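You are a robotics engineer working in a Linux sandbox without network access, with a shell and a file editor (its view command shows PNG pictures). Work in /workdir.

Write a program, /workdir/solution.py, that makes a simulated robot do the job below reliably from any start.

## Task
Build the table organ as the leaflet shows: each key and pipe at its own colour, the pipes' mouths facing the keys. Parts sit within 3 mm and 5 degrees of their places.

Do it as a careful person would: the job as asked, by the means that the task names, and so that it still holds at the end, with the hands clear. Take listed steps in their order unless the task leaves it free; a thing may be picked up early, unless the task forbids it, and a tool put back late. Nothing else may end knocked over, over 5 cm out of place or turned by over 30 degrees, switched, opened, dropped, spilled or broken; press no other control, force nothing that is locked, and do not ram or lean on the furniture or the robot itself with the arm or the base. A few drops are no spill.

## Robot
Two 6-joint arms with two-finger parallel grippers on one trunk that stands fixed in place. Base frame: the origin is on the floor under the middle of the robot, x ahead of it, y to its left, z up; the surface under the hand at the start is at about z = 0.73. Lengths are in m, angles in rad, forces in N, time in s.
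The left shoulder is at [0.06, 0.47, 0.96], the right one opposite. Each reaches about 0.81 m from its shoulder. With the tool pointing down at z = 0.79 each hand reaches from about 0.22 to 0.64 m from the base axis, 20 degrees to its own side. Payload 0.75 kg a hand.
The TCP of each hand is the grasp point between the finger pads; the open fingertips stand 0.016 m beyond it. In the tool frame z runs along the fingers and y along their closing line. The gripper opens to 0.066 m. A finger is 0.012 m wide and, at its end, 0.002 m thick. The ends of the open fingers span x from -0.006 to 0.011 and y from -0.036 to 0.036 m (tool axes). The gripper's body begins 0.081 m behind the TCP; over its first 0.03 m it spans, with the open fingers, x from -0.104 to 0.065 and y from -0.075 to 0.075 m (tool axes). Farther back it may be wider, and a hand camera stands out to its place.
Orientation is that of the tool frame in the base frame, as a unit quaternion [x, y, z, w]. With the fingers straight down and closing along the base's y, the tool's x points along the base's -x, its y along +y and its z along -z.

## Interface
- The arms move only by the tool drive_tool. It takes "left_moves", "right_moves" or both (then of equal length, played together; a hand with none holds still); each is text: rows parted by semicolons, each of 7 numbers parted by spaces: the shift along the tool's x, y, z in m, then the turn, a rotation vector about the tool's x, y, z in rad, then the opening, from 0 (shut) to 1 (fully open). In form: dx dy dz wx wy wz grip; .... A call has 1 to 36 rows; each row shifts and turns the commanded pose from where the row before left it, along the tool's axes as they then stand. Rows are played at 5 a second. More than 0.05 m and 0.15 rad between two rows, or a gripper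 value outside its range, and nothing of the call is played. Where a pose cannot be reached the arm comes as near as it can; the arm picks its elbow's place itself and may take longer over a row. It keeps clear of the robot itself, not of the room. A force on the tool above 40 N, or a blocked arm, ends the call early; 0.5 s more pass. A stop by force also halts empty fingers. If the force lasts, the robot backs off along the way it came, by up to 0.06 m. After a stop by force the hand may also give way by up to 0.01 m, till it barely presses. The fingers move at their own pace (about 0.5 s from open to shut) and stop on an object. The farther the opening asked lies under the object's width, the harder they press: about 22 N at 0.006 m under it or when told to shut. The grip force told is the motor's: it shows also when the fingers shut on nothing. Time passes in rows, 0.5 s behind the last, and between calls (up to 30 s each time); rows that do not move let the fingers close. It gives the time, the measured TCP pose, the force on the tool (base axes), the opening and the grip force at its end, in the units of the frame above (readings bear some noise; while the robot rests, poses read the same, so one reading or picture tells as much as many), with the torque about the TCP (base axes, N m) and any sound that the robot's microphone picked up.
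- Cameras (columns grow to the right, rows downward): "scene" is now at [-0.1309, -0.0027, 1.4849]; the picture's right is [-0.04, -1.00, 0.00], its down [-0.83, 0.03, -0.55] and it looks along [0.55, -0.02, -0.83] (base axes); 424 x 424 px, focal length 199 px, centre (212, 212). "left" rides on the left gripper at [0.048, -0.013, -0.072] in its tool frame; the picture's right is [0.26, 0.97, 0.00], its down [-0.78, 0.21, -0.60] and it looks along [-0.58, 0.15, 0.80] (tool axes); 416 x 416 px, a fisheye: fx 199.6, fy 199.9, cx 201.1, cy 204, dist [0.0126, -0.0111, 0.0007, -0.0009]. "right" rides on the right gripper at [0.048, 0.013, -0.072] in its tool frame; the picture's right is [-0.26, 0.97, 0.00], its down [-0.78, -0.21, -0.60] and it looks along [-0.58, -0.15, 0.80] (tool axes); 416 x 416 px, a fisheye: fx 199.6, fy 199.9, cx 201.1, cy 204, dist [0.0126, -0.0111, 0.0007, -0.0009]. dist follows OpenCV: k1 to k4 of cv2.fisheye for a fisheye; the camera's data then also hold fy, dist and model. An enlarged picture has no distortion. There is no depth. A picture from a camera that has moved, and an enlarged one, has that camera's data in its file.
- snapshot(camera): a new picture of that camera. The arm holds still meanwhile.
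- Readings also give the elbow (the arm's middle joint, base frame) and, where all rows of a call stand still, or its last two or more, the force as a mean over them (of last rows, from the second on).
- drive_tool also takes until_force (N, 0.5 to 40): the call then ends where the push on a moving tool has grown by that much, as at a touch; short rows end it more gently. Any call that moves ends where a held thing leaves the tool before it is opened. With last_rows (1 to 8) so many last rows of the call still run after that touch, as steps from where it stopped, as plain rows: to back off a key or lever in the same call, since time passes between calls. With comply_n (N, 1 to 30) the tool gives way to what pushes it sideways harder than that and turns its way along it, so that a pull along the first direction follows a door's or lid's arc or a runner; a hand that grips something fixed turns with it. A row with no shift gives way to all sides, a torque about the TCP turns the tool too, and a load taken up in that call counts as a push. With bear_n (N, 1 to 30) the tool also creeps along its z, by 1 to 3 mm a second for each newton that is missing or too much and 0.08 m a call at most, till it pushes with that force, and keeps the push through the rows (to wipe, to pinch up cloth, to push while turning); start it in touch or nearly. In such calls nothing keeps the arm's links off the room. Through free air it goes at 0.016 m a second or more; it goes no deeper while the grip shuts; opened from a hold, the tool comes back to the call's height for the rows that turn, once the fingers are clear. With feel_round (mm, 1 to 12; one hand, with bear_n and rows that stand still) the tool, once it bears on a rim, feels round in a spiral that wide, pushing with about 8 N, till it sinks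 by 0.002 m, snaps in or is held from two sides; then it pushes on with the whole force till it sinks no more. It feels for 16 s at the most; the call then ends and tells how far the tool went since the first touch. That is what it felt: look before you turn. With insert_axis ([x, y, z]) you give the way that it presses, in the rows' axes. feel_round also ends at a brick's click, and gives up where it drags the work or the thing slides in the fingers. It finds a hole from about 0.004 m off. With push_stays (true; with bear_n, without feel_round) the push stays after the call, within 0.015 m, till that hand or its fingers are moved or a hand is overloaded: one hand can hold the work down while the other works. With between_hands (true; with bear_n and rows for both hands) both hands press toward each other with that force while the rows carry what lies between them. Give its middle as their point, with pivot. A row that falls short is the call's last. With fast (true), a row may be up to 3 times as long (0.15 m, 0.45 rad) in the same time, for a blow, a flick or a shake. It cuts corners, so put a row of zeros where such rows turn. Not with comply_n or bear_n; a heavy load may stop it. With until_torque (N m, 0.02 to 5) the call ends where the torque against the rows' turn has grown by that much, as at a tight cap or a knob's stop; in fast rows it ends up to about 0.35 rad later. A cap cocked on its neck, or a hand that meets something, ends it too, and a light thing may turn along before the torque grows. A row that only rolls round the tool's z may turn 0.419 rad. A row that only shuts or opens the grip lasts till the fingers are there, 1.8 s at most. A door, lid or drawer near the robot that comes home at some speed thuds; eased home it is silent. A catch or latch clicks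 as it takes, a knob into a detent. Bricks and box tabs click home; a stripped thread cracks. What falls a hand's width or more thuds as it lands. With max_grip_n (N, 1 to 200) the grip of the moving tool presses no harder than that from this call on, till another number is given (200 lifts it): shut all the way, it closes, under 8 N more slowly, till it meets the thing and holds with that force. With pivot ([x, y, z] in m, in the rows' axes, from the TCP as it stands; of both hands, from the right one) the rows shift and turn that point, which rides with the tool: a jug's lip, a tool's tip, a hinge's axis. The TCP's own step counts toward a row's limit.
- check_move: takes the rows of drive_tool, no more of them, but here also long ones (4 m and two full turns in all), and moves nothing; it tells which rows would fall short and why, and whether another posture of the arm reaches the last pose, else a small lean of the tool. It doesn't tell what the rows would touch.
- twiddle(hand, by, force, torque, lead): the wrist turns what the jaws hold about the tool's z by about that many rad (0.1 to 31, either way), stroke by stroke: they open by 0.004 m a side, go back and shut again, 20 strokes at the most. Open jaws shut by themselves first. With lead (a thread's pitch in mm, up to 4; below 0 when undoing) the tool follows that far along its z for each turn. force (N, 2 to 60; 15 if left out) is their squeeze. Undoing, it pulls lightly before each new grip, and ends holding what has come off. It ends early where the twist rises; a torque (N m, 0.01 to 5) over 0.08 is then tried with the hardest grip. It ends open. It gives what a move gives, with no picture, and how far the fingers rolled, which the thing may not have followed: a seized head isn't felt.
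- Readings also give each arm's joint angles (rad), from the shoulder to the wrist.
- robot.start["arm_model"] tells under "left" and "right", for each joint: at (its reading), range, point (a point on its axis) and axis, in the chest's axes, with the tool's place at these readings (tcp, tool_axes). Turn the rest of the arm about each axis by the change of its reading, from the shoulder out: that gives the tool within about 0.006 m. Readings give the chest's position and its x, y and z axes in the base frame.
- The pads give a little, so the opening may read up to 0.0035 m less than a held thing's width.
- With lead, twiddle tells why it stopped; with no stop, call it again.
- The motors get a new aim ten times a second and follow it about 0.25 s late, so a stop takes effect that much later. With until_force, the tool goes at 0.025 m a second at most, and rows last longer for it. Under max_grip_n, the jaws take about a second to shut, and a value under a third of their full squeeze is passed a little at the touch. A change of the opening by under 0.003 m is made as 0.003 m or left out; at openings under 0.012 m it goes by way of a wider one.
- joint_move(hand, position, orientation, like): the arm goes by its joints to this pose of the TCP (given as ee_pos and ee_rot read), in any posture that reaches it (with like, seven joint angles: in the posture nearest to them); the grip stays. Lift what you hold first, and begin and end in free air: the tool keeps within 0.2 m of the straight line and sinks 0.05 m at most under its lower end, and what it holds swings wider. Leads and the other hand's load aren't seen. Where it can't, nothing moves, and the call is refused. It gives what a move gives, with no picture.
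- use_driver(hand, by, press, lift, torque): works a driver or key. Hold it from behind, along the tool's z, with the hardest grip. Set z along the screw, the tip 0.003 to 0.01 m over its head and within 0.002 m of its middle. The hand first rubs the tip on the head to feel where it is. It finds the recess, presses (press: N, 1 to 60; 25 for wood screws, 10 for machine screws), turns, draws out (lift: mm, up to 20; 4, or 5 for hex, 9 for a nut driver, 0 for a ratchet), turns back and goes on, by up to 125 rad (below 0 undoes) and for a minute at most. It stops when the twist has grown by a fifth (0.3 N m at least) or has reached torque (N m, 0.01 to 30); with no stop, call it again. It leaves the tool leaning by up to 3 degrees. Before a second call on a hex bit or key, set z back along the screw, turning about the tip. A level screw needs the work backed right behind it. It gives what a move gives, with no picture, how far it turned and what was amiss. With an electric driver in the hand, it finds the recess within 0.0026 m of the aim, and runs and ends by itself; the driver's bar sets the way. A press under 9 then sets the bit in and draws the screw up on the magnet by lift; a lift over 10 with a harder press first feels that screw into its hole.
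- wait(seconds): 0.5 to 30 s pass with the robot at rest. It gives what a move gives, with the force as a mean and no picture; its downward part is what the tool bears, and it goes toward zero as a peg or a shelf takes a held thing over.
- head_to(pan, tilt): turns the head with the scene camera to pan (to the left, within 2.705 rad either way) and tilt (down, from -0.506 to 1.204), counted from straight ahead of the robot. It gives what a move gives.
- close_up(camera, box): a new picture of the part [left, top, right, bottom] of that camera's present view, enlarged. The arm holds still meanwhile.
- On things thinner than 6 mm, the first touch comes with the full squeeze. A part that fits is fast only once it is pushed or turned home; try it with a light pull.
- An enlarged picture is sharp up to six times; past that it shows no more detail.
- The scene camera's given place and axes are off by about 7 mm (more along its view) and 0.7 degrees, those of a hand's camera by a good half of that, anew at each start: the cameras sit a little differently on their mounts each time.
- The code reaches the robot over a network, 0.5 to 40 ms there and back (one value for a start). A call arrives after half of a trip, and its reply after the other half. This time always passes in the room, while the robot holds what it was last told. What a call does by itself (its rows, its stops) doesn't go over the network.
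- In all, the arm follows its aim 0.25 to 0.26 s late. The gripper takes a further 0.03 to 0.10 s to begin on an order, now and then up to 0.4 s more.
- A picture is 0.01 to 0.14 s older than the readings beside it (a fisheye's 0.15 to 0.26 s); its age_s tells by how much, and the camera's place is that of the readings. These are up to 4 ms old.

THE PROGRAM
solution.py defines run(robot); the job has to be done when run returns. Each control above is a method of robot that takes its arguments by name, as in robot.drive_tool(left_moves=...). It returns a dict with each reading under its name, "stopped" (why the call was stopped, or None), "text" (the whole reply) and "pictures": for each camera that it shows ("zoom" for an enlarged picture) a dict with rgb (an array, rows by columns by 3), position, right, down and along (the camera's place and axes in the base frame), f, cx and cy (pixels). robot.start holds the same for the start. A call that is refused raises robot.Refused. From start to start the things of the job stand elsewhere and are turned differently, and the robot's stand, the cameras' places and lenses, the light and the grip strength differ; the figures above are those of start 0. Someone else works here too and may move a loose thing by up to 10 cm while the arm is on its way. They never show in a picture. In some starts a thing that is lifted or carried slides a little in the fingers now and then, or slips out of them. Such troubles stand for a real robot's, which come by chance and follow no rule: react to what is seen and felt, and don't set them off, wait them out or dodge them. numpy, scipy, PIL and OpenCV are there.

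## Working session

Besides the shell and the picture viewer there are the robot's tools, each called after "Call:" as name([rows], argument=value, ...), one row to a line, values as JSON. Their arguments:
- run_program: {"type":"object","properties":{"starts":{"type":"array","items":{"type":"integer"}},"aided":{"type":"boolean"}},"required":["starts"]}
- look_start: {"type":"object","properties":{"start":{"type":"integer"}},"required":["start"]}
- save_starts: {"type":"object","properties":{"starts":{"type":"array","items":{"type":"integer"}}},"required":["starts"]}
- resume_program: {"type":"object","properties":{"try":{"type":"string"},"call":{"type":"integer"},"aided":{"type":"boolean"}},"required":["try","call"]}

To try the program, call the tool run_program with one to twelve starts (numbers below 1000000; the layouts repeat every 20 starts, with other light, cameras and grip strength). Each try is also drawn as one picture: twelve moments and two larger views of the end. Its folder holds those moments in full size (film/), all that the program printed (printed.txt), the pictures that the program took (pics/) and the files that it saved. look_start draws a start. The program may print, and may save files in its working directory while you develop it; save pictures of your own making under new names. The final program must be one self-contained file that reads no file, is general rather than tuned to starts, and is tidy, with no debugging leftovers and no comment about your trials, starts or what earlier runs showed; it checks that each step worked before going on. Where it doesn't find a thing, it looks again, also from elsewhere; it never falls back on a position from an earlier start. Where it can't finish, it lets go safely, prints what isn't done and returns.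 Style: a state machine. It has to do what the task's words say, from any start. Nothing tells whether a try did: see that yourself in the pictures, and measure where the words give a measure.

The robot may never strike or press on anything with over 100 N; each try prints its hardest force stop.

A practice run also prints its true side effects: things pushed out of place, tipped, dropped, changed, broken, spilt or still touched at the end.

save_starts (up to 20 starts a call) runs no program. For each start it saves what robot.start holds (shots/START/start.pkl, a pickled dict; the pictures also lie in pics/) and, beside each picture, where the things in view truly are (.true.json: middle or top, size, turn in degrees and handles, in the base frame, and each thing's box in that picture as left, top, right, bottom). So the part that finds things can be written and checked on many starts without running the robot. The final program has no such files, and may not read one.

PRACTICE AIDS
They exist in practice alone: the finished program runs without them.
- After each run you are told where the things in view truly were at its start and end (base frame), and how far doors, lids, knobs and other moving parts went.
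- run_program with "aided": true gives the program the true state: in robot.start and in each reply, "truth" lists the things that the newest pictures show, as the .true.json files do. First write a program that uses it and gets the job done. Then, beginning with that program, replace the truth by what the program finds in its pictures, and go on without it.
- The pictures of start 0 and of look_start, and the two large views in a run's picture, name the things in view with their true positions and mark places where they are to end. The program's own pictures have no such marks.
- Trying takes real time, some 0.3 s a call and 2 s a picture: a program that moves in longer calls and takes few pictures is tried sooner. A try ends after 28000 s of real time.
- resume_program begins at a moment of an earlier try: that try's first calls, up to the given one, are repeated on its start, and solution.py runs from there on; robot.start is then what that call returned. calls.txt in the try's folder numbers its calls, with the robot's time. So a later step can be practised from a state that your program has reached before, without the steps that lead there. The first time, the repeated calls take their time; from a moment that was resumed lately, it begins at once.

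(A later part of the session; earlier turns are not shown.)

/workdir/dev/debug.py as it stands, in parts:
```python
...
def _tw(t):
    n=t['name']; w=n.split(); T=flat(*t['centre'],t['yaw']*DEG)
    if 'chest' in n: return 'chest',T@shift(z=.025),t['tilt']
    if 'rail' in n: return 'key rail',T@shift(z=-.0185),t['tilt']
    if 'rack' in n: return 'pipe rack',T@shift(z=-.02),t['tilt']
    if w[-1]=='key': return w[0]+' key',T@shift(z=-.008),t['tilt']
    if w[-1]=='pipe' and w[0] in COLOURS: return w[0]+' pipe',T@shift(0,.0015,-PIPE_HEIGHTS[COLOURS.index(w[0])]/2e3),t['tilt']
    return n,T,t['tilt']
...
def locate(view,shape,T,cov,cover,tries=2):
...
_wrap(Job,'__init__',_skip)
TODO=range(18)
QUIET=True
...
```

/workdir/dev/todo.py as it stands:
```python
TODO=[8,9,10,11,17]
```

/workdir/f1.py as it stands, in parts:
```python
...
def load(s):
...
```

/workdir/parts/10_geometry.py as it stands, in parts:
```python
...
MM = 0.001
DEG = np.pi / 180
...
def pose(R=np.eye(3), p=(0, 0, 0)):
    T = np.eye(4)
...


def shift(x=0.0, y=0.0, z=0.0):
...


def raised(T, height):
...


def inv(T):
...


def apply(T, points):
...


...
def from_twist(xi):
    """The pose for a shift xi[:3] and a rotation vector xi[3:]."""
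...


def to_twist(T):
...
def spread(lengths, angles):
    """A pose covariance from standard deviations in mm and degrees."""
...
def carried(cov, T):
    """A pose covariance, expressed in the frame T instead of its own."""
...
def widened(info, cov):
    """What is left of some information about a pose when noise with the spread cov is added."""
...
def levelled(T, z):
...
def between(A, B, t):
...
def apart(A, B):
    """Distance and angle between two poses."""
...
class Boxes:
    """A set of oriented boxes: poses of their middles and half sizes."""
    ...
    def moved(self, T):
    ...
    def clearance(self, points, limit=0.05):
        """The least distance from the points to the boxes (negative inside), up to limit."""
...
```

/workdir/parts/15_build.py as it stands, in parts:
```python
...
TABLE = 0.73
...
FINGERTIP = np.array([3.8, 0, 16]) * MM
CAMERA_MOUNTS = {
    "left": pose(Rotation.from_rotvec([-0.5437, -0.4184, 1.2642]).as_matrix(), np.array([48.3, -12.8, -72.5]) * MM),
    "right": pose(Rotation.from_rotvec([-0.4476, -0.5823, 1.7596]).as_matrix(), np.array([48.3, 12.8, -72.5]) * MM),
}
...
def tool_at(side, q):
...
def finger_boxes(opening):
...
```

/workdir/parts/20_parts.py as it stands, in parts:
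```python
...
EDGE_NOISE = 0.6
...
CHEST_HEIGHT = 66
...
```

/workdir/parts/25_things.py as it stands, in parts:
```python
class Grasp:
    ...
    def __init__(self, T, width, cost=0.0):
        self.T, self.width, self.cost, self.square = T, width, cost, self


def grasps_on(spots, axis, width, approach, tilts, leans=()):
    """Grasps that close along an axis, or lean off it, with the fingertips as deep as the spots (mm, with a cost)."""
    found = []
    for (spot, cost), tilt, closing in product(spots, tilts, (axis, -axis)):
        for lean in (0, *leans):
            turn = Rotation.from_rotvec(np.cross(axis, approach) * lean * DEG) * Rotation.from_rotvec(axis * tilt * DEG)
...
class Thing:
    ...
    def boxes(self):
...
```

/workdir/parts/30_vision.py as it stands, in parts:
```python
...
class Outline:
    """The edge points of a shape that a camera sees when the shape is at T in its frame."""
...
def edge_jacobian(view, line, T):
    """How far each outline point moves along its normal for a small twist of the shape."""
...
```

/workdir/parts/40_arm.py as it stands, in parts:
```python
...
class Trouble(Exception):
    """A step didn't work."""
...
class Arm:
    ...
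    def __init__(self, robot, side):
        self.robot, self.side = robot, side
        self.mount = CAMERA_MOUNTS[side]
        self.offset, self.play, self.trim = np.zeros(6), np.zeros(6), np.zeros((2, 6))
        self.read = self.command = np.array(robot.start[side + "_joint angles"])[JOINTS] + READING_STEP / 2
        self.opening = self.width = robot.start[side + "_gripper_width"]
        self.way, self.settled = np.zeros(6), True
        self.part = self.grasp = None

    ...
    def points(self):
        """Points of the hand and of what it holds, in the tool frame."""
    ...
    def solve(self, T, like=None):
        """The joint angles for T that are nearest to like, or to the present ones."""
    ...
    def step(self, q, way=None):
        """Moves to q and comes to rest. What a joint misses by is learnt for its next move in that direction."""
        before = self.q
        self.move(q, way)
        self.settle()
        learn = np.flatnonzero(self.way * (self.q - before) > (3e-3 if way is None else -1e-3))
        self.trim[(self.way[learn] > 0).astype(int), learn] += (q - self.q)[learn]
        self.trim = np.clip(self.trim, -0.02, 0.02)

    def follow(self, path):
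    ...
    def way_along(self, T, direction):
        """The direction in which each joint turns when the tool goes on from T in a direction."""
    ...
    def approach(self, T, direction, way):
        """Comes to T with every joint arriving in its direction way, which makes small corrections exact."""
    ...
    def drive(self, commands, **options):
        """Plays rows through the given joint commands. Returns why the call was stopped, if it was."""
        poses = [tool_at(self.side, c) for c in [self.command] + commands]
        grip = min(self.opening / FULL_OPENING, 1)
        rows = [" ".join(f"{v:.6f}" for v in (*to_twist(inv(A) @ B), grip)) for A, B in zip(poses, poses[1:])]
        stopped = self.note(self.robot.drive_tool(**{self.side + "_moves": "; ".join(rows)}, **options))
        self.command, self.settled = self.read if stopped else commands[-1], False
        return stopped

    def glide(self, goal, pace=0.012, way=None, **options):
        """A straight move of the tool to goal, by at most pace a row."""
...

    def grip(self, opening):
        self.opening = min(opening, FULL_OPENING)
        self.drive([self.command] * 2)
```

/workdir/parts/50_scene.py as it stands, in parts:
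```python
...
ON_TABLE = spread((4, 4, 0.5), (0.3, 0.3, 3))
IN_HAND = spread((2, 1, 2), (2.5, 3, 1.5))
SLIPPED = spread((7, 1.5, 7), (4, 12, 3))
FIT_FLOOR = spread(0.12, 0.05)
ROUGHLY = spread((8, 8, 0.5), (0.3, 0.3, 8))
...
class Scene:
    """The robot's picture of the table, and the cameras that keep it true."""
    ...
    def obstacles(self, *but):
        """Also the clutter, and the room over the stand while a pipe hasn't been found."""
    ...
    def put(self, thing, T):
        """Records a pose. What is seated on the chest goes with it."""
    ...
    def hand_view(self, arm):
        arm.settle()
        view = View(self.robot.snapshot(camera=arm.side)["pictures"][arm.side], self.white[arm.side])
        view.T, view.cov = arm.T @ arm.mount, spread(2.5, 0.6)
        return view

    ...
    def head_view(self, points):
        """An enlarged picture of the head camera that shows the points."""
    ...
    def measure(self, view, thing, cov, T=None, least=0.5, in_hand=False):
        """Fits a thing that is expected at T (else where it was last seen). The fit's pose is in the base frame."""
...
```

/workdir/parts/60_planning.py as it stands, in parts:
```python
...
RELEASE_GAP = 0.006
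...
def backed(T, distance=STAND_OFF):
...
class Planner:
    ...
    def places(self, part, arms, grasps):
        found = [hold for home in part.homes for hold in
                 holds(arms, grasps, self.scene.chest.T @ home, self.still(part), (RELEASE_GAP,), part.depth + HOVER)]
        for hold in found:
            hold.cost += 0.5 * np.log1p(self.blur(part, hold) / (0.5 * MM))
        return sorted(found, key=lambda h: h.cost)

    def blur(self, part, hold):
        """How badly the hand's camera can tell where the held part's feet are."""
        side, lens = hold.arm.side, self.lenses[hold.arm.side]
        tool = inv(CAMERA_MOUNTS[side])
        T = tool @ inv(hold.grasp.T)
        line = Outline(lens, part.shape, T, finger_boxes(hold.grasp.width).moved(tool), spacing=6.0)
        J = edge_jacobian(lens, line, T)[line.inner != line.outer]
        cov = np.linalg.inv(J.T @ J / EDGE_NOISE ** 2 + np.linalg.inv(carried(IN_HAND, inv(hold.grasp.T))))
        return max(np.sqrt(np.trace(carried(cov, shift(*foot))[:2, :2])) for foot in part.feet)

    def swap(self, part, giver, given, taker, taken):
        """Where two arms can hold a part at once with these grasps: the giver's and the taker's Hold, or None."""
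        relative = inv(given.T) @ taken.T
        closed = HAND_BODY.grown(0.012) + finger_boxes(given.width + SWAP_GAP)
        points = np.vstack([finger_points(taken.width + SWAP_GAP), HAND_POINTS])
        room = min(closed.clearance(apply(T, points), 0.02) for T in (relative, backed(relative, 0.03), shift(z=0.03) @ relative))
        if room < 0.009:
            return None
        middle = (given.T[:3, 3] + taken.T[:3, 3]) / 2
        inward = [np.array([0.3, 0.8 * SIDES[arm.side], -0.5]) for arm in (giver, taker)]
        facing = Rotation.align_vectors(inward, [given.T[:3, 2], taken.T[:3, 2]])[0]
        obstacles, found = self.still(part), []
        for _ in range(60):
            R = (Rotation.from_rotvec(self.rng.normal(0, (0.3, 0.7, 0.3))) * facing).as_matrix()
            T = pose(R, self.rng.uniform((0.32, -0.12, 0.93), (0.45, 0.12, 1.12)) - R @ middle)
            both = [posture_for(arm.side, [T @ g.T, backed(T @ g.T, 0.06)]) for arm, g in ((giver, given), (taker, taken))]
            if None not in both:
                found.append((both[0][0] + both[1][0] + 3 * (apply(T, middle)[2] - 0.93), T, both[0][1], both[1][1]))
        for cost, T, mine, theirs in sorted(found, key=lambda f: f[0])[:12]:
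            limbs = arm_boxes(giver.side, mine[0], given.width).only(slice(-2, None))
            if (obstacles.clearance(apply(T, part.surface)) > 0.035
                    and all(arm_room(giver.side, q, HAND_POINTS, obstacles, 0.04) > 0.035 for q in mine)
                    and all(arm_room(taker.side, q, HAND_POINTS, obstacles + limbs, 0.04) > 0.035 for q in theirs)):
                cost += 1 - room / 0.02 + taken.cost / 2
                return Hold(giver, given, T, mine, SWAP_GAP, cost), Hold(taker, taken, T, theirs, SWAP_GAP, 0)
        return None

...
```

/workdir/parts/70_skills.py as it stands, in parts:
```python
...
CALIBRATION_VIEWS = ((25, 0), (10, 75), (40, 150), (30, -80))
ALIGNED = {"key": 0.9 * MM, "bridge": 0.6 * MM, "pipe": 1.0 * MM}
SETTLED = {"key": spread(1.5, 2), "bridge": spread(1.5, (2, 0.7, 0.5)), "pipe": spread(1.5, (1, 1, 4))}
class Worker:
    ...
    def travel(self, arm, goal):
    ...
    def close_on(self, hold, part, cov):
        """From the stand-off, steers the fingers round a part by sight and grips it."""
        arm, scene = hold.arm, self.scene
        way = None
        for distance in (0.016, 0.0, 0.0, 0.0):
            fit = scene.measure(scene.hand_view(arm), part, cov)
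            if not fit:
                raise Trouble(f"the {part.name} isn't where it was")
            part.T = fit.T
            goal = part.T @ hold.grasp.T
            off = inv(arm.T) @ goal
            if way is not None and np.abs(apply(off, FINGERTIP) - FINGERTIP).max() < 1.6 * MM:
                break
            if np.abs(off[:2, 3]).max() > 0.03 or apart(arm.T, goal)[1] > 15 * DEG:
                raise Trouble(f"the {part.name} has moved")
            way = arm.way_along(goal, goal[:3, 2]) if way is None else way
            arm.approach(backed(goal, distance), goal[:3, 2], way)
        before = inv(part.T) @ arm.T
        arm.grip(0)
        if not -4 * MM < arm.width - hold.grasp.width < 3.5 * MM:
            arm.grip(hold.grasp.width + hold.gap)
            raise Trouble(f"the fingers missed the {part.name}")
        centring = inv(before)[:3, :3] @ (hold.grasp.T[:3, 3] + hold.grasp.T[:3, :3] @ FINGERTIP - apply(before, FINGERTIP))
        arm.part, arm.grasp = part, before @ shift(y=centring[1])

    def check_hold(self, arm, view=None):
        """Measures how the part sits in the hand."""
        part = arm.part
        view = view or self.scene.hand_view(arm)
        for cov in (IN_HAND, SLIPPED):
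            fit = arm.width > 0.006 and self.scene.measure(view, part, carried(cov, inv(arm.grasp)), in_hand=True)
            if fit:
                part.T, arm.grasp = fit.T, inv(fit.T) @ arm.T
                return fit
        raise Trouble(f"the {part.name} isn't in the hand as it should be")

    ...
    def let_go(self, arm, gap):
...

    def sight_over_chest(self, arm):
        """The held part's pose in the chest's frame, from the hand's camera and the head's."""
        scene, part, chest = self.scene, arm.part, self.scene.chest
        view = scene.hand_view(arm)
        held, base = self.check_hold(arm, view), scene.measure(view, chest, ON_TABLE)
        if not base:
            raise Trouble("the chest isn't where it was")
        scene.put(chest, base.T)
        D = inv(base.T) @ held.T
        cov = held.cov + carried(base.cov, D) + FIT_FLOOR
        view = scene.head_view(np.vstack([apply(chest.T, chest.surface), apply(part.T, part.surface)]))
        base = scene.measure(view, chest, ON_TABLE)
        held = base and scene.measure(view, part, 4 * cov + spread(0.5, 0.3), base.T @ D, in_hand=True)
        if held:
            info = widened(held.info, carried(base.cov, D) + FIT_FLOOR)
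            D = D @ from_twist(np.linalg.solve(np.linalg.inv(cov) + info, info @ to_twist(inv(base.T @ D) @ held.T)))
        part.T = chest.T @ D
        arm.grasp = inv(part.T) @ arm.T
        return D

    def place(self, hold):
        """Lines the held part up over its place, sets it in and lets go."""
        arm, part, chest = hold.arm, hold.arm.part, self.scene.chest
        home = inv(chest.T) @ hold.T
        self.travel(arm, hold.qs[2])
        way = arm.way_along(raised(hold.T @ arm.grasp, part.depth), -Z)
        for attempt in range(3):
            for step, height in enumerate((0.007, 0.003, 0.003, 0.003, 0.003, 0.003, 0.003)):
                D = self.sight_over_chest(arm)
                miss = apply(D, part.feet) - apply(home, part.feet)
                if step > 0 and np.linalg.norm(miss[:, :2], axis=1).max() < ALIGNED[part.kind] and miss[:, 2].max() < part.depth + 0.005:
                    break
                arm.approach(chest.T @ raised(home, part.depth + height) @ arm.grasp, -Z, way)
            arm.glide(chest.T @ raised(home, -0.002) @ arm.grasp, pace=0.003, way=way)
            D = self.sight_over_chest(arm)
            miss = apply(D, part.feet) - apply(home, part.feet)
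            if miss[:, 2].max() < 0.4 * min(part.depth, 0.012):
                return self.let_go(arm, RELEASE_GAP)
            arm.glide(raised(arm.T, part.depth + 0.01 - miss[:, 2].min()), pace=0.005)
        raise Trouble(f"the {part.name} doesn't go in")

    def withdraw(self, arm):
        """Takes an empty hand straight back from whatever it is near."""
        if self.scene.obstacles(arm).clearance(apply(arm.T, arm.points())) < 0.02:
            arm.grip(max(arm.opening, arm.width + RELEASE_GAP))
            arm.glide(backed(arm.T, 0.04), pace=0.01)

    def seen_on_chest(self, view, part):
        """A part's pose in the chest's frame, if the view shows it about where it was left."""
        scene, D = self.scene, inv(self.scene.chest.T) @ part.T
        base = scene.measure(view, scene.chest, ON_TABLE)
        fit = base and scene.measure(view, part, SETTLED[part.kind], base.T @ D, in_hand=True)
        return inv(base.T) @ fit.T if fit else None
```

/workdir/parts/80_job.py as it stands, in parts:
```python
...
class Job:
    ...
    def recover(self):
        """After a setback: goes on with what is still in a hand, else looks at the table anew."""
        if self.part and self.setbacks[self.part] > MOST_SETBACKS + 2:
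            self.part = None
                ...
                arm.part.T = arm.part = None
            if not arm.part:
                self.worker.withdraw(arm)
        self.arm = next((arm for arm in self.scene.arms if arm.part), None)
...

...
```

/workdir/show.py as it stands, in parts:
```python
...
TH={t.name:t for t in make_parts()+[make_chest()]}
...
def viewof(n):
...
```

```bash
cd /workdir && cut -c1-190 runs/015_start5/full.txt | head -90
```

```text
   nofit 15 yellow pipe 0.33 38
   nofit 15 yellow pipe 0.39 44
survey [15] missing []
calibrated [54] [array([-8., -6., -2., 13., -7., -6.]), array([ -6.,   2.,  -4.,   7., -18.,  13.])] [array([-3.3, -2.1, -3.5,  2.1, -0.6,  5.4]), array([ 0.1, -1. , -3.2, -4.2,  2.1,  1.7])
   nofit 57 yellow pipe 0.43 38
survey [57] missing []
[60 62s] key rail: right tip[ 0.  0. 24.] z[ 0.3  0.  -1. ] x[1.  0.  0.3] q[ 1.2  0.9  1.2 -0.1  1.3 -0.3] gap16 cost0.02
  closed [77] w31.2 off [ 0.6 -0.  -0.8 -0.  -0.2 -0. ]
  next [80] right tip[ 1.  0. 25.] z[ 0.3  0.  -1. ] x[ 1.  -0.   0.3] q[0.7 0.9 0.9 0.2 1.1 2.2] gap6 cost0.64
  REFUSED 83 joint_move it found no way there; nothing moved
   88 [ 1.  -2.1 30.8] [ 1.  -3.2 28.3] rot [-0.5  0.5  0.2] 0.96 0.97 0.99 0.78 true [ 1. -2. 31.]
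   93 [ 1.9 -0.4 15.6] [ 1.9 -1.1 15. ] rot [0.5 0.1 0.1] 0.91 0.98 0.97 0.81 true [ 2. -0. 17.]
   98 [ 1.2 -1.3 11.9] [ 1.2 -0.   9.9] rot [ 3.4  0.3 -0.2] 0.89 0.99 0.98 0.93 true [ 1.  1. 13.]
   103 [-0.2 -5.9 11.5] [-0.2 -4.8 14.3] rot [13.5 -0.5 -0.1] 0.86 0.99 0.99 0.92 true [ 0. -0. 15.]
   108 [-0.4 -3.9 12.7] [-0.4 -6.1 16.1] rot [ 4.2 -0.6  0.4] 0.90 0.99 0.98 0.86 true [ 0. -0. 15.]
   113 [-0.4 -0.9 13.4] [-0.3  0.1 16.2] rot [ 1.2 -0.5 -0.2] 0.90 1.00 0.99 0.83 true [ 0.  5. 16.]
   118 [-0.4  0.3 11.7] [-0.4 -1.9 14.3] rot [ 0.8 -0.5  0.4] 0.92 1.00 0.98 0.81 true [ 0.  4. 14.]
   125 [ 0.2 -1.9  7.1] [ 0.2 -0.1  8.2] rot [ 1.3 -0.2 -0.3] 0.91 0.99 0.97 0.91 true [0. 5. 9.]
   129 [-1.9 -2.1 23.5] [-1.9 -1.6 24.8] rot [ 2.  -0.2 -0.1] 0.89 1.00 0.98 0.85 true [-1.  5. 24.]
   134 [ 0.6 -5.  15.9] [ 0.6 -4.7 16.6] rot [ 4.1 -0.1 -0. ] 0.82 1.00 0.98 0.78 true [ 1.  5. 15.]
   139 [0.1 0.4 9.2] [0.1 1.5 7. ] rot [-0.1  0.4 -0.2] 0.86 0.98 0.98 0.87 true [ 1.  7. 10.]
   144 [ 0.6 -2.4 15.8] [ 0.6 -4.1 15.9] rot [3.  0.  0.3] 0.86 0.99 0.99 0.84 true [ 1.  7. 16.]
   149 [ 1.2 -0.9 12. ] [ 1.2 -1.8 14.4] rot [ 1.8 -0.4  0.2] 0.85 1.00 0.99 0.82 true [ 1.  9. 13.]
   154 [-0.1  4.3 14.3] [-0.1  5.7 13.6] rot [-6.   0.1 -0.3] 0.85 1.00 0.98 0.75 true [-1. 10. 17.]
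   159 [-0.5 -2.1 17.3] [-0.5  1.3 14.5] rot [ 2.8  0.5 -0.6] 0.86 1.00 0.99 0.75 true [-1.  9. 16.]
   166 [-4.9  5.9 14.3] [-4.9  4.5 14.8] rot [-4.  -0.1  0.2] 0.84 1.00 0.99 0.81 true [-4. 10. 16.]
  REFUSED 167 drive_tool row 1 steps farther than a row can; nothing moved
Setback: row 1 steps farther than a row can; nothing moved.
  next [166] right tip[ 2. -4. 23.] z[ 0.3 -0.4 -0.9] x[1.  0.1 0.2] q[ 0.8  0.7  1.4 -0.3  0.5  2.5] gap6 cost0.95
   170 [ 0.2  1.9 37.1] [ 0.3  4.7 34.6] rot [-1.1  0.5 -0.5] 0.83 0.98 0.99 0.85 true [ 0.  8. 37.]
   175 [ 2.4 -1.4 15.4] [ 2.4 -0.7 14.3] rot [ 0.3  0.2 -0.1] 0.85 1.00 0.98 0.85 true [ 2.  4. 16.]
   180 [ 0.2 -4.9  8.5] [ 0.2 -6.   9.3] rot [ 4.2 -0.1  0.2] 0.86 0.99 0.97 0.85 true [ 0.  4. 10.]
   185 [ 0.5  2.1 16.1] [ 0.6  3.5 14.5] rot [-1.4  0.3 -0.3] 0.85 1.00 0.98 0.80 true [ 0.  9. 16.]
   190 [ 0.4 -2.4 10.5] [ 0.4 -3.4 11.1] rot [ 2.6 -0.1  0.2] 0.85 1.00 0.99 0.84 true [ 0.  6. 11.]
   195 [ 0.9  1.7 12.1] [0.9 3.1 9.6] rot [-2.4  0.5 -0.2] 0.86 1.00 0.98 0.84 true [ 0.  8. 12.]
   200 [ 1.5 -1.2 16.4] [ 1.5 -0.5 15.3] rot [ 1.6  0.2 -0.1] 0.86 1.00 0.99 0.81 true [ 1.  8. 16.]
   207 [-5.   6.6 15.6] [-5.   9.9 14.4] rot [-4.   0.2 -0.6] 0.80 0.99 0.99 0.82 true [-5. 12. 16.]
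   211 [-6.9  2.1 23.5] [-6.9  3.5 25.6] rot [ 1.9 -0.4 -0.2] 0.86 1.00 0.97 0.80 true [-7. 13. 24.]
   216 [ 0.3 -1.2  9.9] [ 0.3 -2.8 11.8] rot [ 1.  -0.4  0.3] 0.87 0.99 0.99 0.86 true [ 0.  8. 10.]
   221 [ 0.9 -0.1 10.9] [ 0.9 -2.4 16.6] rot [ 1.5 -1.   0.4] 0.85 0.99 0.99 0.78 true [ 0. 10. 12.]
   nofit 225 key rail 0.48 124
   226 [ 2.   8.  10.3] [2.  9.6 8.8] rot [-9.1  0.3 -0.3] 0.74 0.98 0.98 0.89 true [ 0. 12. 12.]
   231 [ 0.3  1.8 13.7] [ 0.3  1.3 15.6] rot [-0.3 -0.4  0.1] 0.85 1.00 0.99 0.78 true [-1.  7. 16.]
   236 [-0.4 -4.1 17.2] [-0.4 -3.2 15.8] rot [ 4.2  0.2 -0.2] 0.86 1.00 0.99 0.79 true [-3.  6. 16.]
   241 [-3.7  2.1 15. ] [-3.7  3.5 14.2] rot [-3.7  0.2 -0.2] 0.83 1.00 0.99 0.79 true [-4.  7. 16.]
   248 [-0.9 -2.5  2.3] [-0.9 -2.8  3.3] rot [ 4.3 -0.2  0. ] 0.96 0.96 0.99 0.92 true [0. 4. 8.]
Setback: the key rail doesn't sit right.
survey [261] missing []
[264 217s] key rail: right tip[ 0.  0. 24.] z[ 0.3  0.  -1. ] x[1.  0.  0.3] q[0.7 0.8 1.2 0.1 0.9 2.2] gap16 cost0.02
  closed [288] w34.0 off [-0.7 -0.1 -5.8 -0.2  0.1 -0.1]
  STOPPED 289 drive_tool stopped in row 8 (right hand): the held thing left the tool; the commanded pose is now the measured one
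Setback: the key rail isn't in the hand as it should be.
survey [299] missing []
[302 252s] key rail: right tip[ 0.  0. 26.] z[-0.3 -0.2 -0.9] x[-1.   0.1  0.3] q[0.7 0.8 1.2 0.1 0.9 2.2] gap16 cost0.83
   nofit 310 key rail 0.47 107
Setback: the key rail isn't where it was.
survey [319] missing []
[322 275s] key rail: right tip[ 0.  0. 26.] z[-0.3 -0.2 -0.9] x[-1.   0.1  0.3] q[0.7 0.8 1.2 0.1 0.9 2.2] gap16 cost0.77
   nofit 330 key rail 0.48 108
Setback: the key rail isn't where it was.
survey [338] missing []
[341 294s] key rail: right tip[ 0.  0. 26.] z[-0.3 -0.2 -0.9] x[-1.   0.1  0.3] q[0.7 0.8 1.2 0.1 0.9 2.2] gap16 cost0.77
   nofit 348 key rail 0.49 110
Setback: the key rail isn't where it was.
survey [356] missing []
[359 313s] key rail: right tip[ 0.  0. 26.] z[-0.3 -0.2 -0.9] x[-1.   0.1  0.3] q[0.7 0.8 1.2 0.1 0.9 2.2] gap16 cost0.77
   nofit 368 key rail 0.49 109
Setback: the key rail isn't where it was.
survey [376] missing []
[379 334s] pipe rack: right tip[ 0.  0. 31.] z[-0.7  0.  -0.7] x[ 0.7  0.  -0.7] q[ 0.8  0.6  1.9  1.6  0.4 -2.2] gap16 cost0.40
  closed [395] w31.2 off [ 0.1 -0.  -0.3  0.1 -0.1  0.3]
  next [398] right tip[ 0. -0. 32.] z[-0.7  0.  -0.7] x[ 0.7 -0.  -0.7] q[ 0.5  0.9  1.   0.8  1.  -1.4] gap6 cost0.20
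   405 [-3.9  2.5 35. ] [-4.  -0.9 31.5] rot [-0.4  0.6 -0.6] 0.87 0.96 1.00 0.98 true [-3.  1. 35.]
   409 [ 2.3  1.  17. ] [ 2.3  1.8 17.2] rot [ 0.3 -0.   0.2] 0.90 1.00 1.00 0.96 true [ 3.  2. 19.]
   414 [ 0.4  1.6 12.4] [ 0.4  0.3 12.6] rot [ 0.1 -0.  -0.2] 0.87 1.00 1.00 0.97 true [ 1.  1. 15.]
   419 [-0.3 -0.1 12.9] [-0.3  0.7 13.1] rot [ 0.1 -0.   0.2] 0.89 1.00 0.99 0.97 true [ 0.  0. 16.]
   424 [ 0.2 -0.9 11.8] [ 0.2 -0.5 11.5] rot [-0.3  0.1  0.1] 0.88 1.00 0.99 0.96 true [ 1.  0. 14.]
   429 [-0.1  0.2 14.8] [-0.1 -0.1 13.7] rot [ 0.3  0.2 -0.1] 0.88 1.00 0.99 0.96 true [ 1.  1. 16.]
Setback: the chest isn't where it was.
  next [432] right tip[ 0.  0. 31.] z[-0.7  0.  -0.7] x[ 0.7 -0.  -0.7] q[ 0.5  0.9  1.   0.8  1.  -1.4] gap6 cost0.20
  STOPPED 433 joint_move stopped (right hand): the force on the tool passed its limit at 40 N (the readings are from after the stop); the commanded pose is now the measured one
Setback: the right arm was stopped: stopped (right hand): the force on the tool passed its limit at 40 N (the readings are from after the stop); the commanded pose is now the measured one.
  next [433] right tip[ 0.  0. 31.] z[-0.7  0.  -0.7] x[ 0.7 -0.  -0.7] q[ 0.5  0.9  1.   0.8  1.  -1.4] gap6 cost0.20
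   437 [0.5 0.4 5.1] [-2.3  7.5 46.1] rot [-2.1 -7.5  1.2] 0.89 1.00 1.00 0.98 true [-4.  4. 28.]
   nofit 441 pipe rack 0.42 79
   442 [2.3 2.5 9.9] [ 2.1 -6.3 19.5] rot [ 0.2 -1.7 -1.6] 0.77 1.00 0.92 0.98 true [ 1. -2. 17.]
Setback: the chest isn't where it was.
  next [446] right tip[-1. -0. 33.] z[-0.8  0.  -0.6] x[ 0.6  0.  -0.8] q[ 0.5  0.9  1.1  1.   0.9 -1.6] gap6 cost0.21
   450 [-0.4  8.  35.7] [-0.5  3.7 36.2] rot [-0.7 -0.1 -0.8] 0.87 0.88 1.00 0.98 true [-1.  6. 38.]
Setback: the chest isn't where it was.
```

```bash
cd /workdir && sed -i 's/T@shift(z=.025)/T@shift(z=.027)/' dev/debug.py && python show.py 15 87,88,102,103,428,432 3
```

```text
(no output)
```

View /workdir/tmp/show.png

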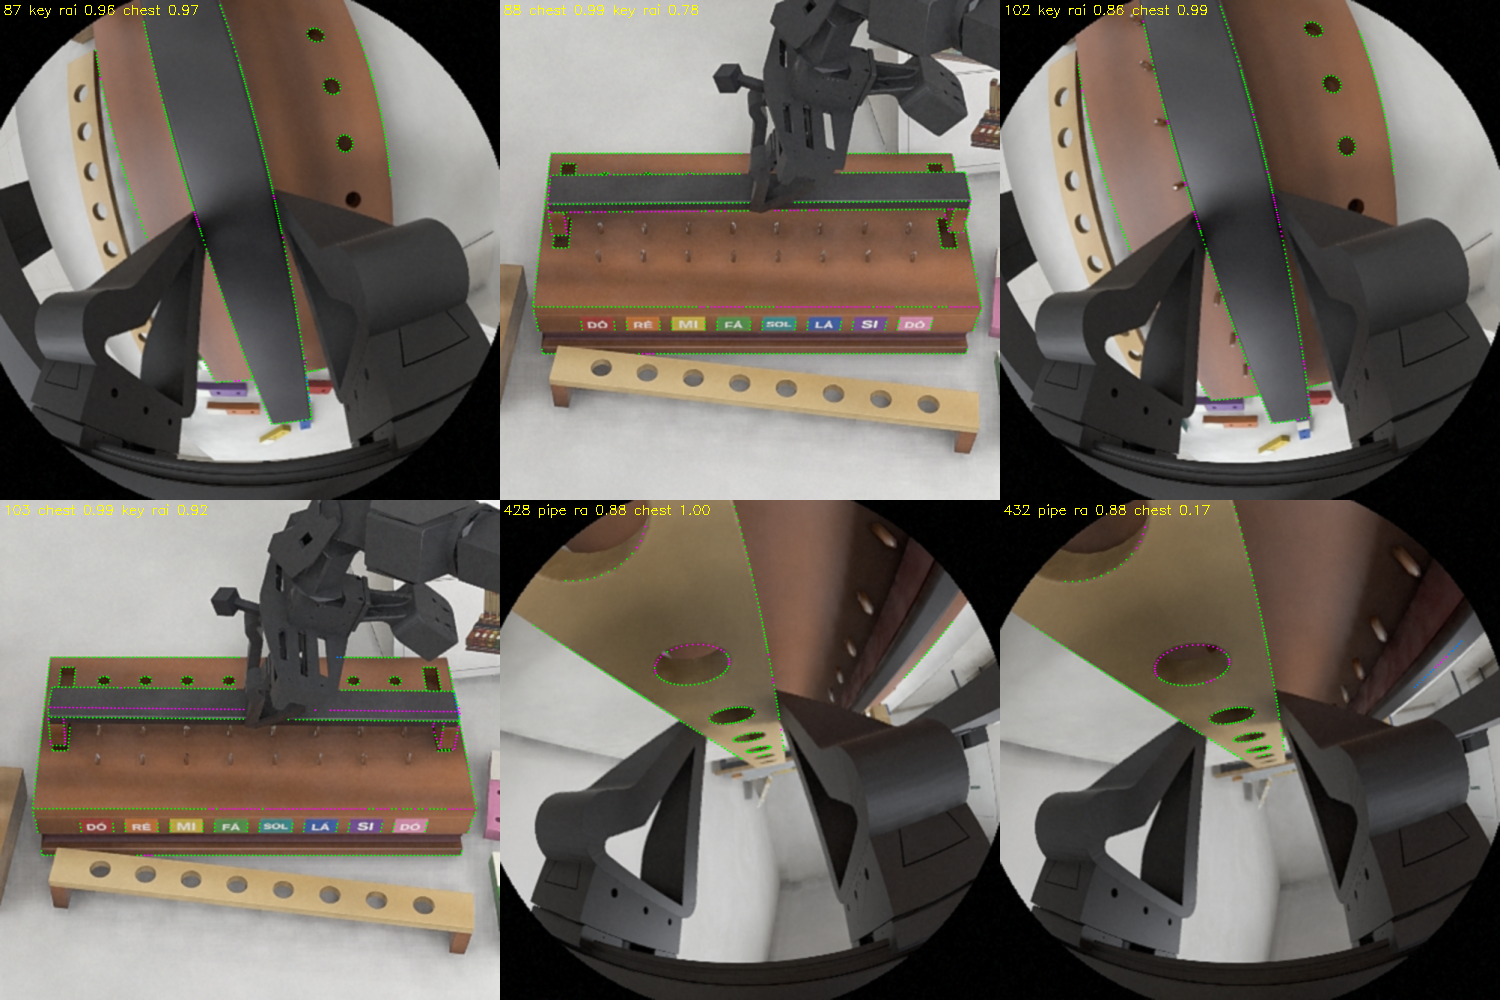

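```bash
cd /workdir && cat > t8.py <<'P'
import sys; sys.argv=['',15]
exec(open('show.py').read().split("if __name__")[0])
np.set_printoptions(precision=3)
for m in L['moves']:
    if 160<=m[5]<=167 or 429<m[5]<434: print(m[5],m[1],((m[3]-m[1])*1e3).round(0),m[6], tool_at(m[0],m[3])[:3,3])
np.set_printoptions(precision=1)
sc=Scene(type('R',(),dict(start=pickle.load(open('shots/5/start.pkl','rb'))))); M=sc.arms[1].mount
for r,pics in ((13,(67,73,97,122,133,150,171,195)),(14,(69,75,88)),(15,(80,87,398,404,428))):
    sys.argv=['',r]; exec(open('show.py').read().split("if __name__")[0])
    for n in pics:
        f=[f for f in L['fits'] if f['pic']==n][0]; g=locate(viewof(n),TH[f['name']].shape,f['T'],spread(2,3),Boxes(*f['cover']),3); P=M@g.T; ax=1 if 'ra' in f['name'] else 0
        a=P[:3,ax]*np.sign(P[1,ax]); G=inv(P); tip=apply(G,FINGERTIP); C=carried(g.cov,G); print(r,n,f['name'],'%.2f'%g.share,'axis err deg (about z, about x)',(a[[0,2]]/DEG),'centre mm %.1f'%(tip[ax]*1e3),'sd',np.sqrt(np.diag(C))/np.r_[[MM]*3,[DEG]*3])
P
python t8.py
```

```text
160 [ 0.852  0.632  1.404 -0.4    0.58   2.613] [-1. 46. -3.  7. 11. -8.] [6.9, 8.3, -3.6] [ 0.483 -0.053  0.84 ]
161 [ 0.841  0.682  1.41  -0.387  0.568  2.6  ] [ 6.  1. -1. -6.  0.  5.] [-1.3, 0.2, 9.5] [ 0.484 -0.053  0.836]
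162 [ 0.841  0.682  1.41  -0.387  0.568  2.6  ] [ 6.  1. -1. -6. -2.  7.] [-0.9, 0.8, 10.5] [ 0.484 -0.053  0.836]
163 [ 0.841  0.682  1.41  -0.387  0.568  2.6  ] [  3.   8.   1. -24. -28.  24.] [-7.1, -5.8, 21.3] [ 0.487 -0.052  0.834]
164 [ 0.838  0.713  1.416 -0.413  0.541  2.625] [  6. -24.  -6.   2.  -2.  -1.] [-8.2, -6.5, 20.7] [ 0.487 -0.051  0.834]
167 [ 0.819  0.614  1.359 -0.258  0.643  2.485] [ 4. 40. 18. -6. -7. 14.] [1.1, 0.7, -5.2] [ 0.485 -0.057  0.854]
430 [ 0.512  0.908  0.991  0.765  0.987 -1.432] [  2.  35.   7.   8. -14. -21.] [-1.7, -1.7, 3.8] [ 0.543 -0.065  0.828]
431 [ 0.512  0.938  0.987  0.775  0.974 -1.45 ] [ 2.  5. 11.  1. -1. -3.] [-2.0, -1.7, 5.3] [ 0.543 -0.064  0.829]
433 [ 0.553  0.579  1.004  0.644  1.19  -1.179] [ -33.  312.    6.   50.  -96. -138.] [-7.0, -6.3, 0.7] [ 0.522 -0.074  0.846]
13 67 teal key 0.83 axis err deg (about z, about x) [ 0.1 -0.4] centre mm -0.2 sd [0.1 0.1 0.2 0.4 0.1 0.3]
13 73 teal key 0.84 axis err deg (about z, about x) [ 0.3 -0.7] centre mm -0.1 sd [0.  0.1 0.2 0.5 0.1 0.3]
13 97 teal key 0.89 axis err deg (about z, about x) [ 0.3 -0.7] centre mm -0.0 sd [0.1 0.1 0.2 0.4 0.2 0.3]
13 122 blue key 0.68 axis err deg (about z, about x) [-0.  -0.1] centre mm -0.2 sd [0.2 0.1 0.5 1.1 0.5 0.1]
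13 133 blue key 0.95 axis err deg (about z, about x) [-0.1  4.8] centre mm -0.9 sd [0.1 0.1 0.1 1.2 0.3 0.1]
13 150 blue key 0.96 axis err deg (about z, about x) [-0.1  5.1] centre mm -1.0 sd [0.1 0.2 0.1 1.3 0.2 0.1]
13 171 purple key 0.79 axis err deg (about z, about x) [ 0.1 -0.9] centre mm -0.0 sd [0.1 0.1 0.2 0.9 0.2 0.1]
13 195 purple key 0.83 axis err deg (about z, about x) [ 0.2 -0.2] centre mm -0.6 sd [0.1 0.2 0.3 1.  0.3 0.1]
14 69 red key 0.59 axis err deg (about z, about x) [ 0.1 -0.2] centre mm -0.3 sd [0.3 0.3 0.9 0.7 0.4 0.5]
14 75 red key 0.59 axis err deg (about z, about x) [ 0.  -0.1] centre mm -0.3 sd [0.3 0.3 0.8 0.6 0.5 0.6]
14 88 red key 0.52 axis err deg (about z, about x) [0.1 0.1] centre mm 0.1 sd [0.7 0.5 1.  1.  0.4 1. ]
15 80 key rail 0.96 axis err deg (about z, about x) [ 0.  -0.3] centre mm 0.4 sd [1.  0.1 0.2 1.  0.1 0.3]
15 87 key rail 0.96 axis err deg (about z, about x) [ 0.1 -0.4] centre mm 0.2 sd [1.1 0.1 0.3 1.1 0.1 0.3]
15 398 pipe rack 0.82 axis err deg (about z, about x) [ 0.3 -0.1] centre mm -0.0 sd [0.  0.1 0.1 0.2 0.1 0.2]
15 404 pipe rack 0.87 axis err deg (about z, about x) [ 0.3 -0.2] centre mm 0.1 sd [0.  0.1 0.1 0.2 0.1 0.2]
15 428 pipe rack 0.88 axis err deg (about z, about x) [ 0.1 -0.3] centre mm 0.0 sd [0.  0.1 0.1 0.2 0.1 0.2]
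```

```bash
cd /workdir && cat > t8.py <<'P'
import sys; sys.argv=['',15]
exec(open('show.py').read().split("if __name__")[0])
np.set_printoptions(precision=1)
calls=[l.split()[-1] for l in open(run+'/calls.txt')]
for m in L['moves']:
    if 402<=m[5]<=429 or 60<m[5]<77: print(m[5],calls[m[5]-1][:5],'q-cmd',((m[3]-m[1])*1e3).round(0),'moved',((m[3]-m[2])*1e3).round(0),m[6])
P
python t8.py
```

```text
61 joint q-cmd [  3.   6.  15. -10.  10.   2.] moved [ -79.  433. -387.  218. -712.  391.] [-5.0, 3.3, -3.1]
62 joint q-cmd [ 3.  6. 19. -1. -8.  1.] moved [ 642.  231.  -96. -109.  169.  -14.] [-8.3, 1.2, -2.8]
63 joint q-cmd [ 4.  5. 19.  4. -8. -0.] moved [636. 232. -98. -90. 170.  -6.] [-6.4, -2.9, -0.5]
64 joint q-cmd [ 5.  9. 12.  4. -2. -0.] moved [ 635.  237. -105.  -96.  176.   -5.] [-5.7, -9.7, -0.5]
65 joint q-cmd [ 3. 11. -4.  3.  9. -4.] moved [  -7.   65.   58.   -1. -122.   19.] [0.0, 0.3, 2.5]
66 drive q-cmd [ 3. 11. -2.  3.  7.  0.] moved [ 0.  0.  2.  0. -2.  4.] [-0.6, 0.1, 2.8]
67 wait q-cmd [ 3. 11. -2.  3.  7.  0.] moved [0. 0. 0. 0. 0. 0.] [-0.3, -0.4, 1.5]
69 joint q-cmd [ 2. 43. -6.  1.  9.  5.] moved [  -2.  -25.  124.   21. -133.  -19.] [4.8, 11.0, -3.2]
70 joint q-cmd [ 2.  7.  3.  7. -2. -5.] moved [ -5.   7.  20. -14. -26.   7.] [0.4, 0.2, 2.3]
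71 wait q-cmd [ 2.  9.  3.  3. -2. -5.] moved [ 0.  2.  0. -4.  0.  0.] [-0.5, -2.0, 2.4]
73 joint q-cmd [-1.  8. 15.  3. -3. -9.] moved [  9.  28. -34.   0.  35.   5.] [-3.7, -8.5, 1.4]
74 joint q-cmd [ 2.  7.  1.  4.  2. -6.] moved [ -7.   7.  12.  -3. -19.   7.] [0.7, 1.3, 2.1]
75 wait q-cmd [ 2.  7.  3.  4. -2. -6.] moved [ 0.  0.  2.  0. -4.  0.] [0.1, 1.4, 2.3]
402 joint q-cmd [  8.  15.   8. -11.  15.  -0.] moved [  96.  157. -117.    4.  -83.   42.] [-8.7, -5.7, 0.9]
403 wait q-cmd [ 3. 14.  9. -5. -2. -0.] moved [ -5.  -1.   1.   6. -17.   0.] [1.8, 1.8, 1.1]
406 joint q-cmd [ 4.  9.  3. -8.  3.  3.] moved [ -5.  12.  27.   4. -24. -51.] [0.2, 1.8, 2.1]
407 wait q-cmd [ 4.  9.  4. -8.  1.  3.] moved [ 0.  0.  1.  0. -2.  0.] [1.3, 0.2, 2.4]
410 joint q-cmd [ 2. 47. 12. -7. -0. -1.] moved [ 12.  -5. -10. -21.  14.  25.] [1.5, 1.2, -4.7]
411 joint q-cmd [ 3.  9.  5. -9. -0.  2.] moved [ -9.  14.   9.  24. -21. -23.] [1.5, -0.3, 2.0]
412 wait q-cmd [ 3.  9.  6. -7. -0.  0.] moved [ 0.  0.  1.  2.  0. -2.] [0.1, 1.0, 3.0]
415 joint q-cmd [ 0. 44. 15. -5. -4.  3.] moved [  7. -16.  -7. -22.  21.  25.] [1.0, 1.4, -4.6]
416 joint q-cmd [ 3.  9.  3. -7.  4. -1.] moved [ -7.  16.   2.  22. -12. -27.] [2.3, 1.6, 2.5]
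417 wait q-cmd [ 3. 10.  3. -5.  4. -1.] moved [0. 1. 0. 2. 0. 0.] [0.7, 0.3, 2.3]
420 joint q-cmd [-1. 46. 13. -5. -0. -2.] moved [  5. -17.   0. -21.  17.  21.] [1.2, -0.2, -5.0]
421 joint q-cmd [ 3. 11.  3. -5.  2. -1.] moved [ -5.  16.   5.  23. -21. -21.] [0.3, 0.8, 2.6]
422 wait q-cmd [ 3. 12.  3. -5.  2. -1.] moved [0. 1. 0. 0. 0. 0.] [-2.6, -1.0, 2.1]
425 joint q-cmd [-1. 47. 10. -4.  0. -1.] moved [  7. -17.  -8. -26.  16.  23.] [0.3, 0.8, -3.9]
426 joint q-cmd [ 2.  9.  5. -4.  2. -0.] moved [ -7.  10.  12.  24. -21. -21.] [0.5, 0.6, 2.1]
427 wait q-cmd [ 2.  9.  5. -2. -0. -2.] moved [ 0.  0.  0.  2. -2. -2.] [1.3, 0.6, 2.0]
```

```bash
cd /workdir && python - <<'P'
f='parts/25_things.py'; s=open(f).read()
s=s.replace('''        self.T, self.width, self.cost, self.square = T, width, cost, self
''','''        self.T, self.width, self.cost, self.square = T, width, cost, self

    def squared(self, T):
        """The tool pose T as the flat pads make it: closing along this grasp's line, with the part in their middle."""
        line, tip = self.T[:3, 1], apply(T, FINGERTIP)
        R = Rotation.align_vectors([line], [T[:3, 1]])[0].as_matrix() @ T[:3, :3]
        return pose(R, tip + line * (line @ (apply(self.T, FINGERTIP) - tip)) - R @ FINGERTIP)
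''')
open(f,'w').write(s)

f='parts/40_arm.py'; s=open(f).read()
s=s.replace("self.part = self.grasp = None","self.part = self.grasp = self.planned = None\n        self.learnt_at = self.read")
s=s.replace('''        self.trim[(self.way[learn] > 0).astype(int), learn] += (q - self.q)[learn]
        self.trim = np.clip(self.trim, -0.02, 0.02)
''','''        gain = 0.5 if np.abs(q - self.learnt_at).max() < 0.1 else 0.8
        self.trim[(self.way[learn] > 0).astype(int), learn] += gain * (q - self.q)[learn]
        self.trim, self.learnt_at = np.clip(self.trim, -0.02, 0.02), q
''')
s=s.replace('''        poses = [tool_at(self.side, c) for c in [self.command] + commands]
''','''        poses = [tool_at(self.side, self.command)]
        for T in (tool_at(self.side, c) for c in commands):
            last, count = poses[-1], int(max(np.array(apart(poses[-1], T)) / (0.04, 0.12))) + 1
            poses += [between(last, T, k / count) for k in range(1, count + 1)]
''')
s=s.replace("1, 34))","1, 30))")
s=s.replace('''    def grip(self, opening):''','''    def grip(self, opening):''')
open(f,'w').write(s)

f='parts/50_scene.py'; s=open(f).read()
s=s.replace("IN_HAND = spread((2, 1, 2), (2.5, 3, 1.5))\nSLIPPED = spread((7, 1.5, 7), (4, 12, 3))","IN_HAND = spread((1.5, 0.5, 1.5), (0.45, 2.5, 0.45))\nSLIPPED = spread((7, 0.7, 7), (0.7, 12, 0.7))\nJUST_SEEN = spread(0.5, 0.1)")
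open(f,'w').write(s)

f='parts/60_planning.py'; s=open(f).read()
a=s.index('    def blur('); b=s.index('    def swap(')
s=s[:a]+'''    def blur(self, part, hold):
        """How badly the hand's camera can tell where the held part's feet are on the chest."""
        side, chest = hold.arm.side, self.scene.chest
        tool = inv(CAMERA_MOUNTS[side])
        held = tool @ inv(hold.grasp.T)
        base = held @ inv(raised(hold.T, part.depth)) @ chest.T
        fingers = finger_boxes(hold.grasp.width).moved(tool)
        cov = 0
        for shape, T, prior, cover in ((part.shape, held, carried(IN_HAND, inv(hold.grasp.T)), fingers),
                                       (chest.shape, base, carried(HAND_ERROR, base), fingers + part.shape.boxes.moved(held))):
            line = Outline(self.lenses[side], shape, T, cover, spacing=9.0)
            J = edge_jacobian(self.lenses[side], line, T)[line.inner != line.outer]
            cov += carried(np.linalg.inv(J.T @ J / EDGE_NOISE ** 2 + np.linalg.inv(prior)), inv(T) @ held)
        return max(np.sqrt(np.trace(carried(cov, shift(*foot))[:2, :2])) for foot in part.feet)

'''+s[b:]
s=s.replace("hold.cost += 0.5 * np.log1p(self.blur(part, hold) / (0.5 * MM))","hold.cost += np.log1p((self.blur(part, hold) / MM) ** 2)")
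open(f,'w').write(s)
f='parts/50_scene.py'; s=open(f).read()
s=s.replace("arm.T @ arm.mount, spread(2.5, 0.6)","arm.T @ arm.mount, HAND_ERROR").replace("FIT_FLOOR = ","HAND_ERROR = spread(2.5, 0.6)\nFIT_FLOOR = ",1)
open(f,'w').write(s)

f='parts/70_skills.py'; s=open(f).read()
s=s.replace('''        centring = inv(before)[:3, :3] @ (hold.grasp.T[:3, 3] + hold.grasp.T[:3, :3] @ FINGERTIP - apply(before, FINGERTIP))
        arm.part, arm.grasp = part, before @ shift(y=centring[1])
''','''        arm.part, arm.planned, arm.grasp = part, hold.grasp.square, hold.grasp.square.squared(before)
''')
s=s.replace('''        part = arm.part
        view = view or self.scene.hand_view(arm)
        for cov in (IN_HAND, SLIPPED):
            fit = arm.width > 0.006 and self.scene.measure(view, part, carried(cov, inv(arm.grasp)), in_hand=True)
''','''        view = view or self.scene.hand_view(arm)
        part, in_hand = arm.part, inv(arm.planned.squared(arm.grasp))
        for cov in (IN_HAND, SLIPPED):
            fit = arm.width > 0.006 and self.scene.measure(view, part, carried(cov, in_hand), arm.T @ in_hand, in_hand=True)
''')
a=s.index('    def sight_over_chest('); b=s.index('    def withdraw(')
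s=s[:a]+'''    def sight_over_chest(self, arm):
        """The held part's pose in the chest's frame, from the hand's camera and the head's."""
        scene, part, chest = self.scene, arm.part, self.scene.chest
        above = scene.head_view(np.vstack([apply(chest.T, chest.surface), apply(part.T, part.surface)]))
        far = scene.measure(above, chest, ON_TABLE)
        if not far:
            raise Trouble("the chest isn't where it was")
        scene.put(chest, levelled(far.T, TABLE + CHEST_HEIGHT * MM))
        view = scene.hand_view(arm)
        held, near = self.check_hold(arm, view), scene.measure(view, chest, JUST_SEEN)
        D = inv(near.T if near else chest.T) @ held.T
        cov = held.cov + FIT_FLOOR + (carried(near.cov, D) if near else carried(HAND_ERROR, inv(view.T) @ held.T))
        held = scene.measure(above, part, 4 * cov + spread(0.5, 0.3), far.T @ D, in_hand=True)
        if held:
            info = widened(held.info, carried(far.cov, D) + FIT_FLOOR)
            D = D @ from_twist(np.linalg.solve(np.linalg.inv(cov) + info, info @ to_twist(inv(far.T @ D) @ held.T)))
        return D

    def place(self, hold):
        """Lines the held part up over its place, sets it in and lets go."""
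        arm, part, chest = hold.arm, hold.arm.part, self.scene.chest
        home = inv(chest.T) @ hold.T

        def tool_for(D, height):
            return part.T @ inv(D) @ raised(home, height) @ arm.grasp

        self.travel(arm, hold.qs[2])
        way = arm.way_along(raised(hold.T @ arm.grasp, part.depth), -Z)
        for step in range(MOST_STEPS):
            D = self.sight_over_chest(arm)
            miss = apply(D, part.feet) - apply(home, part.feet)
            aligned = np.abs(miss[:, :2]).max() < ALIGNED[part.kind] * (1 + step / MOST_STEPS)
            if step and aligned and miss[:, 2].max() < part.depth + 0.008:
                break
            arm.approach(tool_for(D, part.depth + (0.005 if step else 0.009)), -Z, way)
        else:
            raise Trouble(f"the {part.name} can't be lined up")
        arm.glide(tool_for(D, -0.002), pace=0.003, way=way)
        D = self.sight_over_chest(arm)
        if (apply(D, part.feet) - apply(home, part.feet))[:, 2].max() > 0.004:
            raise Trouble(f"the {part.name} doesn't go in")
        self.let_go(arm, RELEASE_GAP)
        part.T = chest.T @ D

'''+s[b:]
a=s.index('    def withdraw('); b=s.index('    def seen_on_chest(')
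s=s[:a]+'''    def withdraw(self, arm):
        """Takes a hand clear of whatever it is near: straight up with a load, else straight back."""
        if self.scene.obstacles(arm, arm.part).clearance(apply(arm.T, arm.points())) > 0.02:
            return
        if arm.part:
            arm.glide(raised(arm.T, arm.part.depth + 0.012), pace=0.005)
        else:
            arm.grip(max(arm.opening, arm.width + RELEASE_GAP))
            arm.glide(backed(arm.T, 0.04), pace=0.01)

'''+s[b:]
s=s.replace('"bridge": 0.6 * MM, "pipe": 1.0 * MM}','"bridge": 0.6 * MM, "pipe": 0.9 * MM}\nMOST_STEPS = 10').replace('"key": 0.9 * MM','"key": 0.8 * MM')
open(f,'w').write(s)
f='parts/80_job.py'; s=open(f).read()
s=s.replace('''            if not arm.part:
                self.worker.withdraw(arm)''','''            self.worker.withdraw(arm)''')
open(f,'w').write(s)
P
sed -i "s/^TODO=range(18)/TODO=range(18); MOST_SETBACKS=3/" dev/debug.py; ./build.sh dev/debug.py dev/todo.py; python show.py 15 310,251,260,248 2
```

```text
Traceback (most recent call last):
  File "/workdir/show.py", line 15, in <module>
    v=viewof(n); F=[f for f in L['fits'] if f['pic']==n]; s=832/v.image.shape[0]
  File "/workdir/show.py", line 10, in viewof
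    f=picfile(n); cam=os.path.basename(f)[:-4].split('_')[1]; cam='scene' if cam=='zoom' else cam
  File "/workdir/show.py", line 8, in picfile
    def picfile(n): return _pf[_pc.index(n)]
                               ~~~~~~~~~^^^
ValueError: 251 is not in list
```

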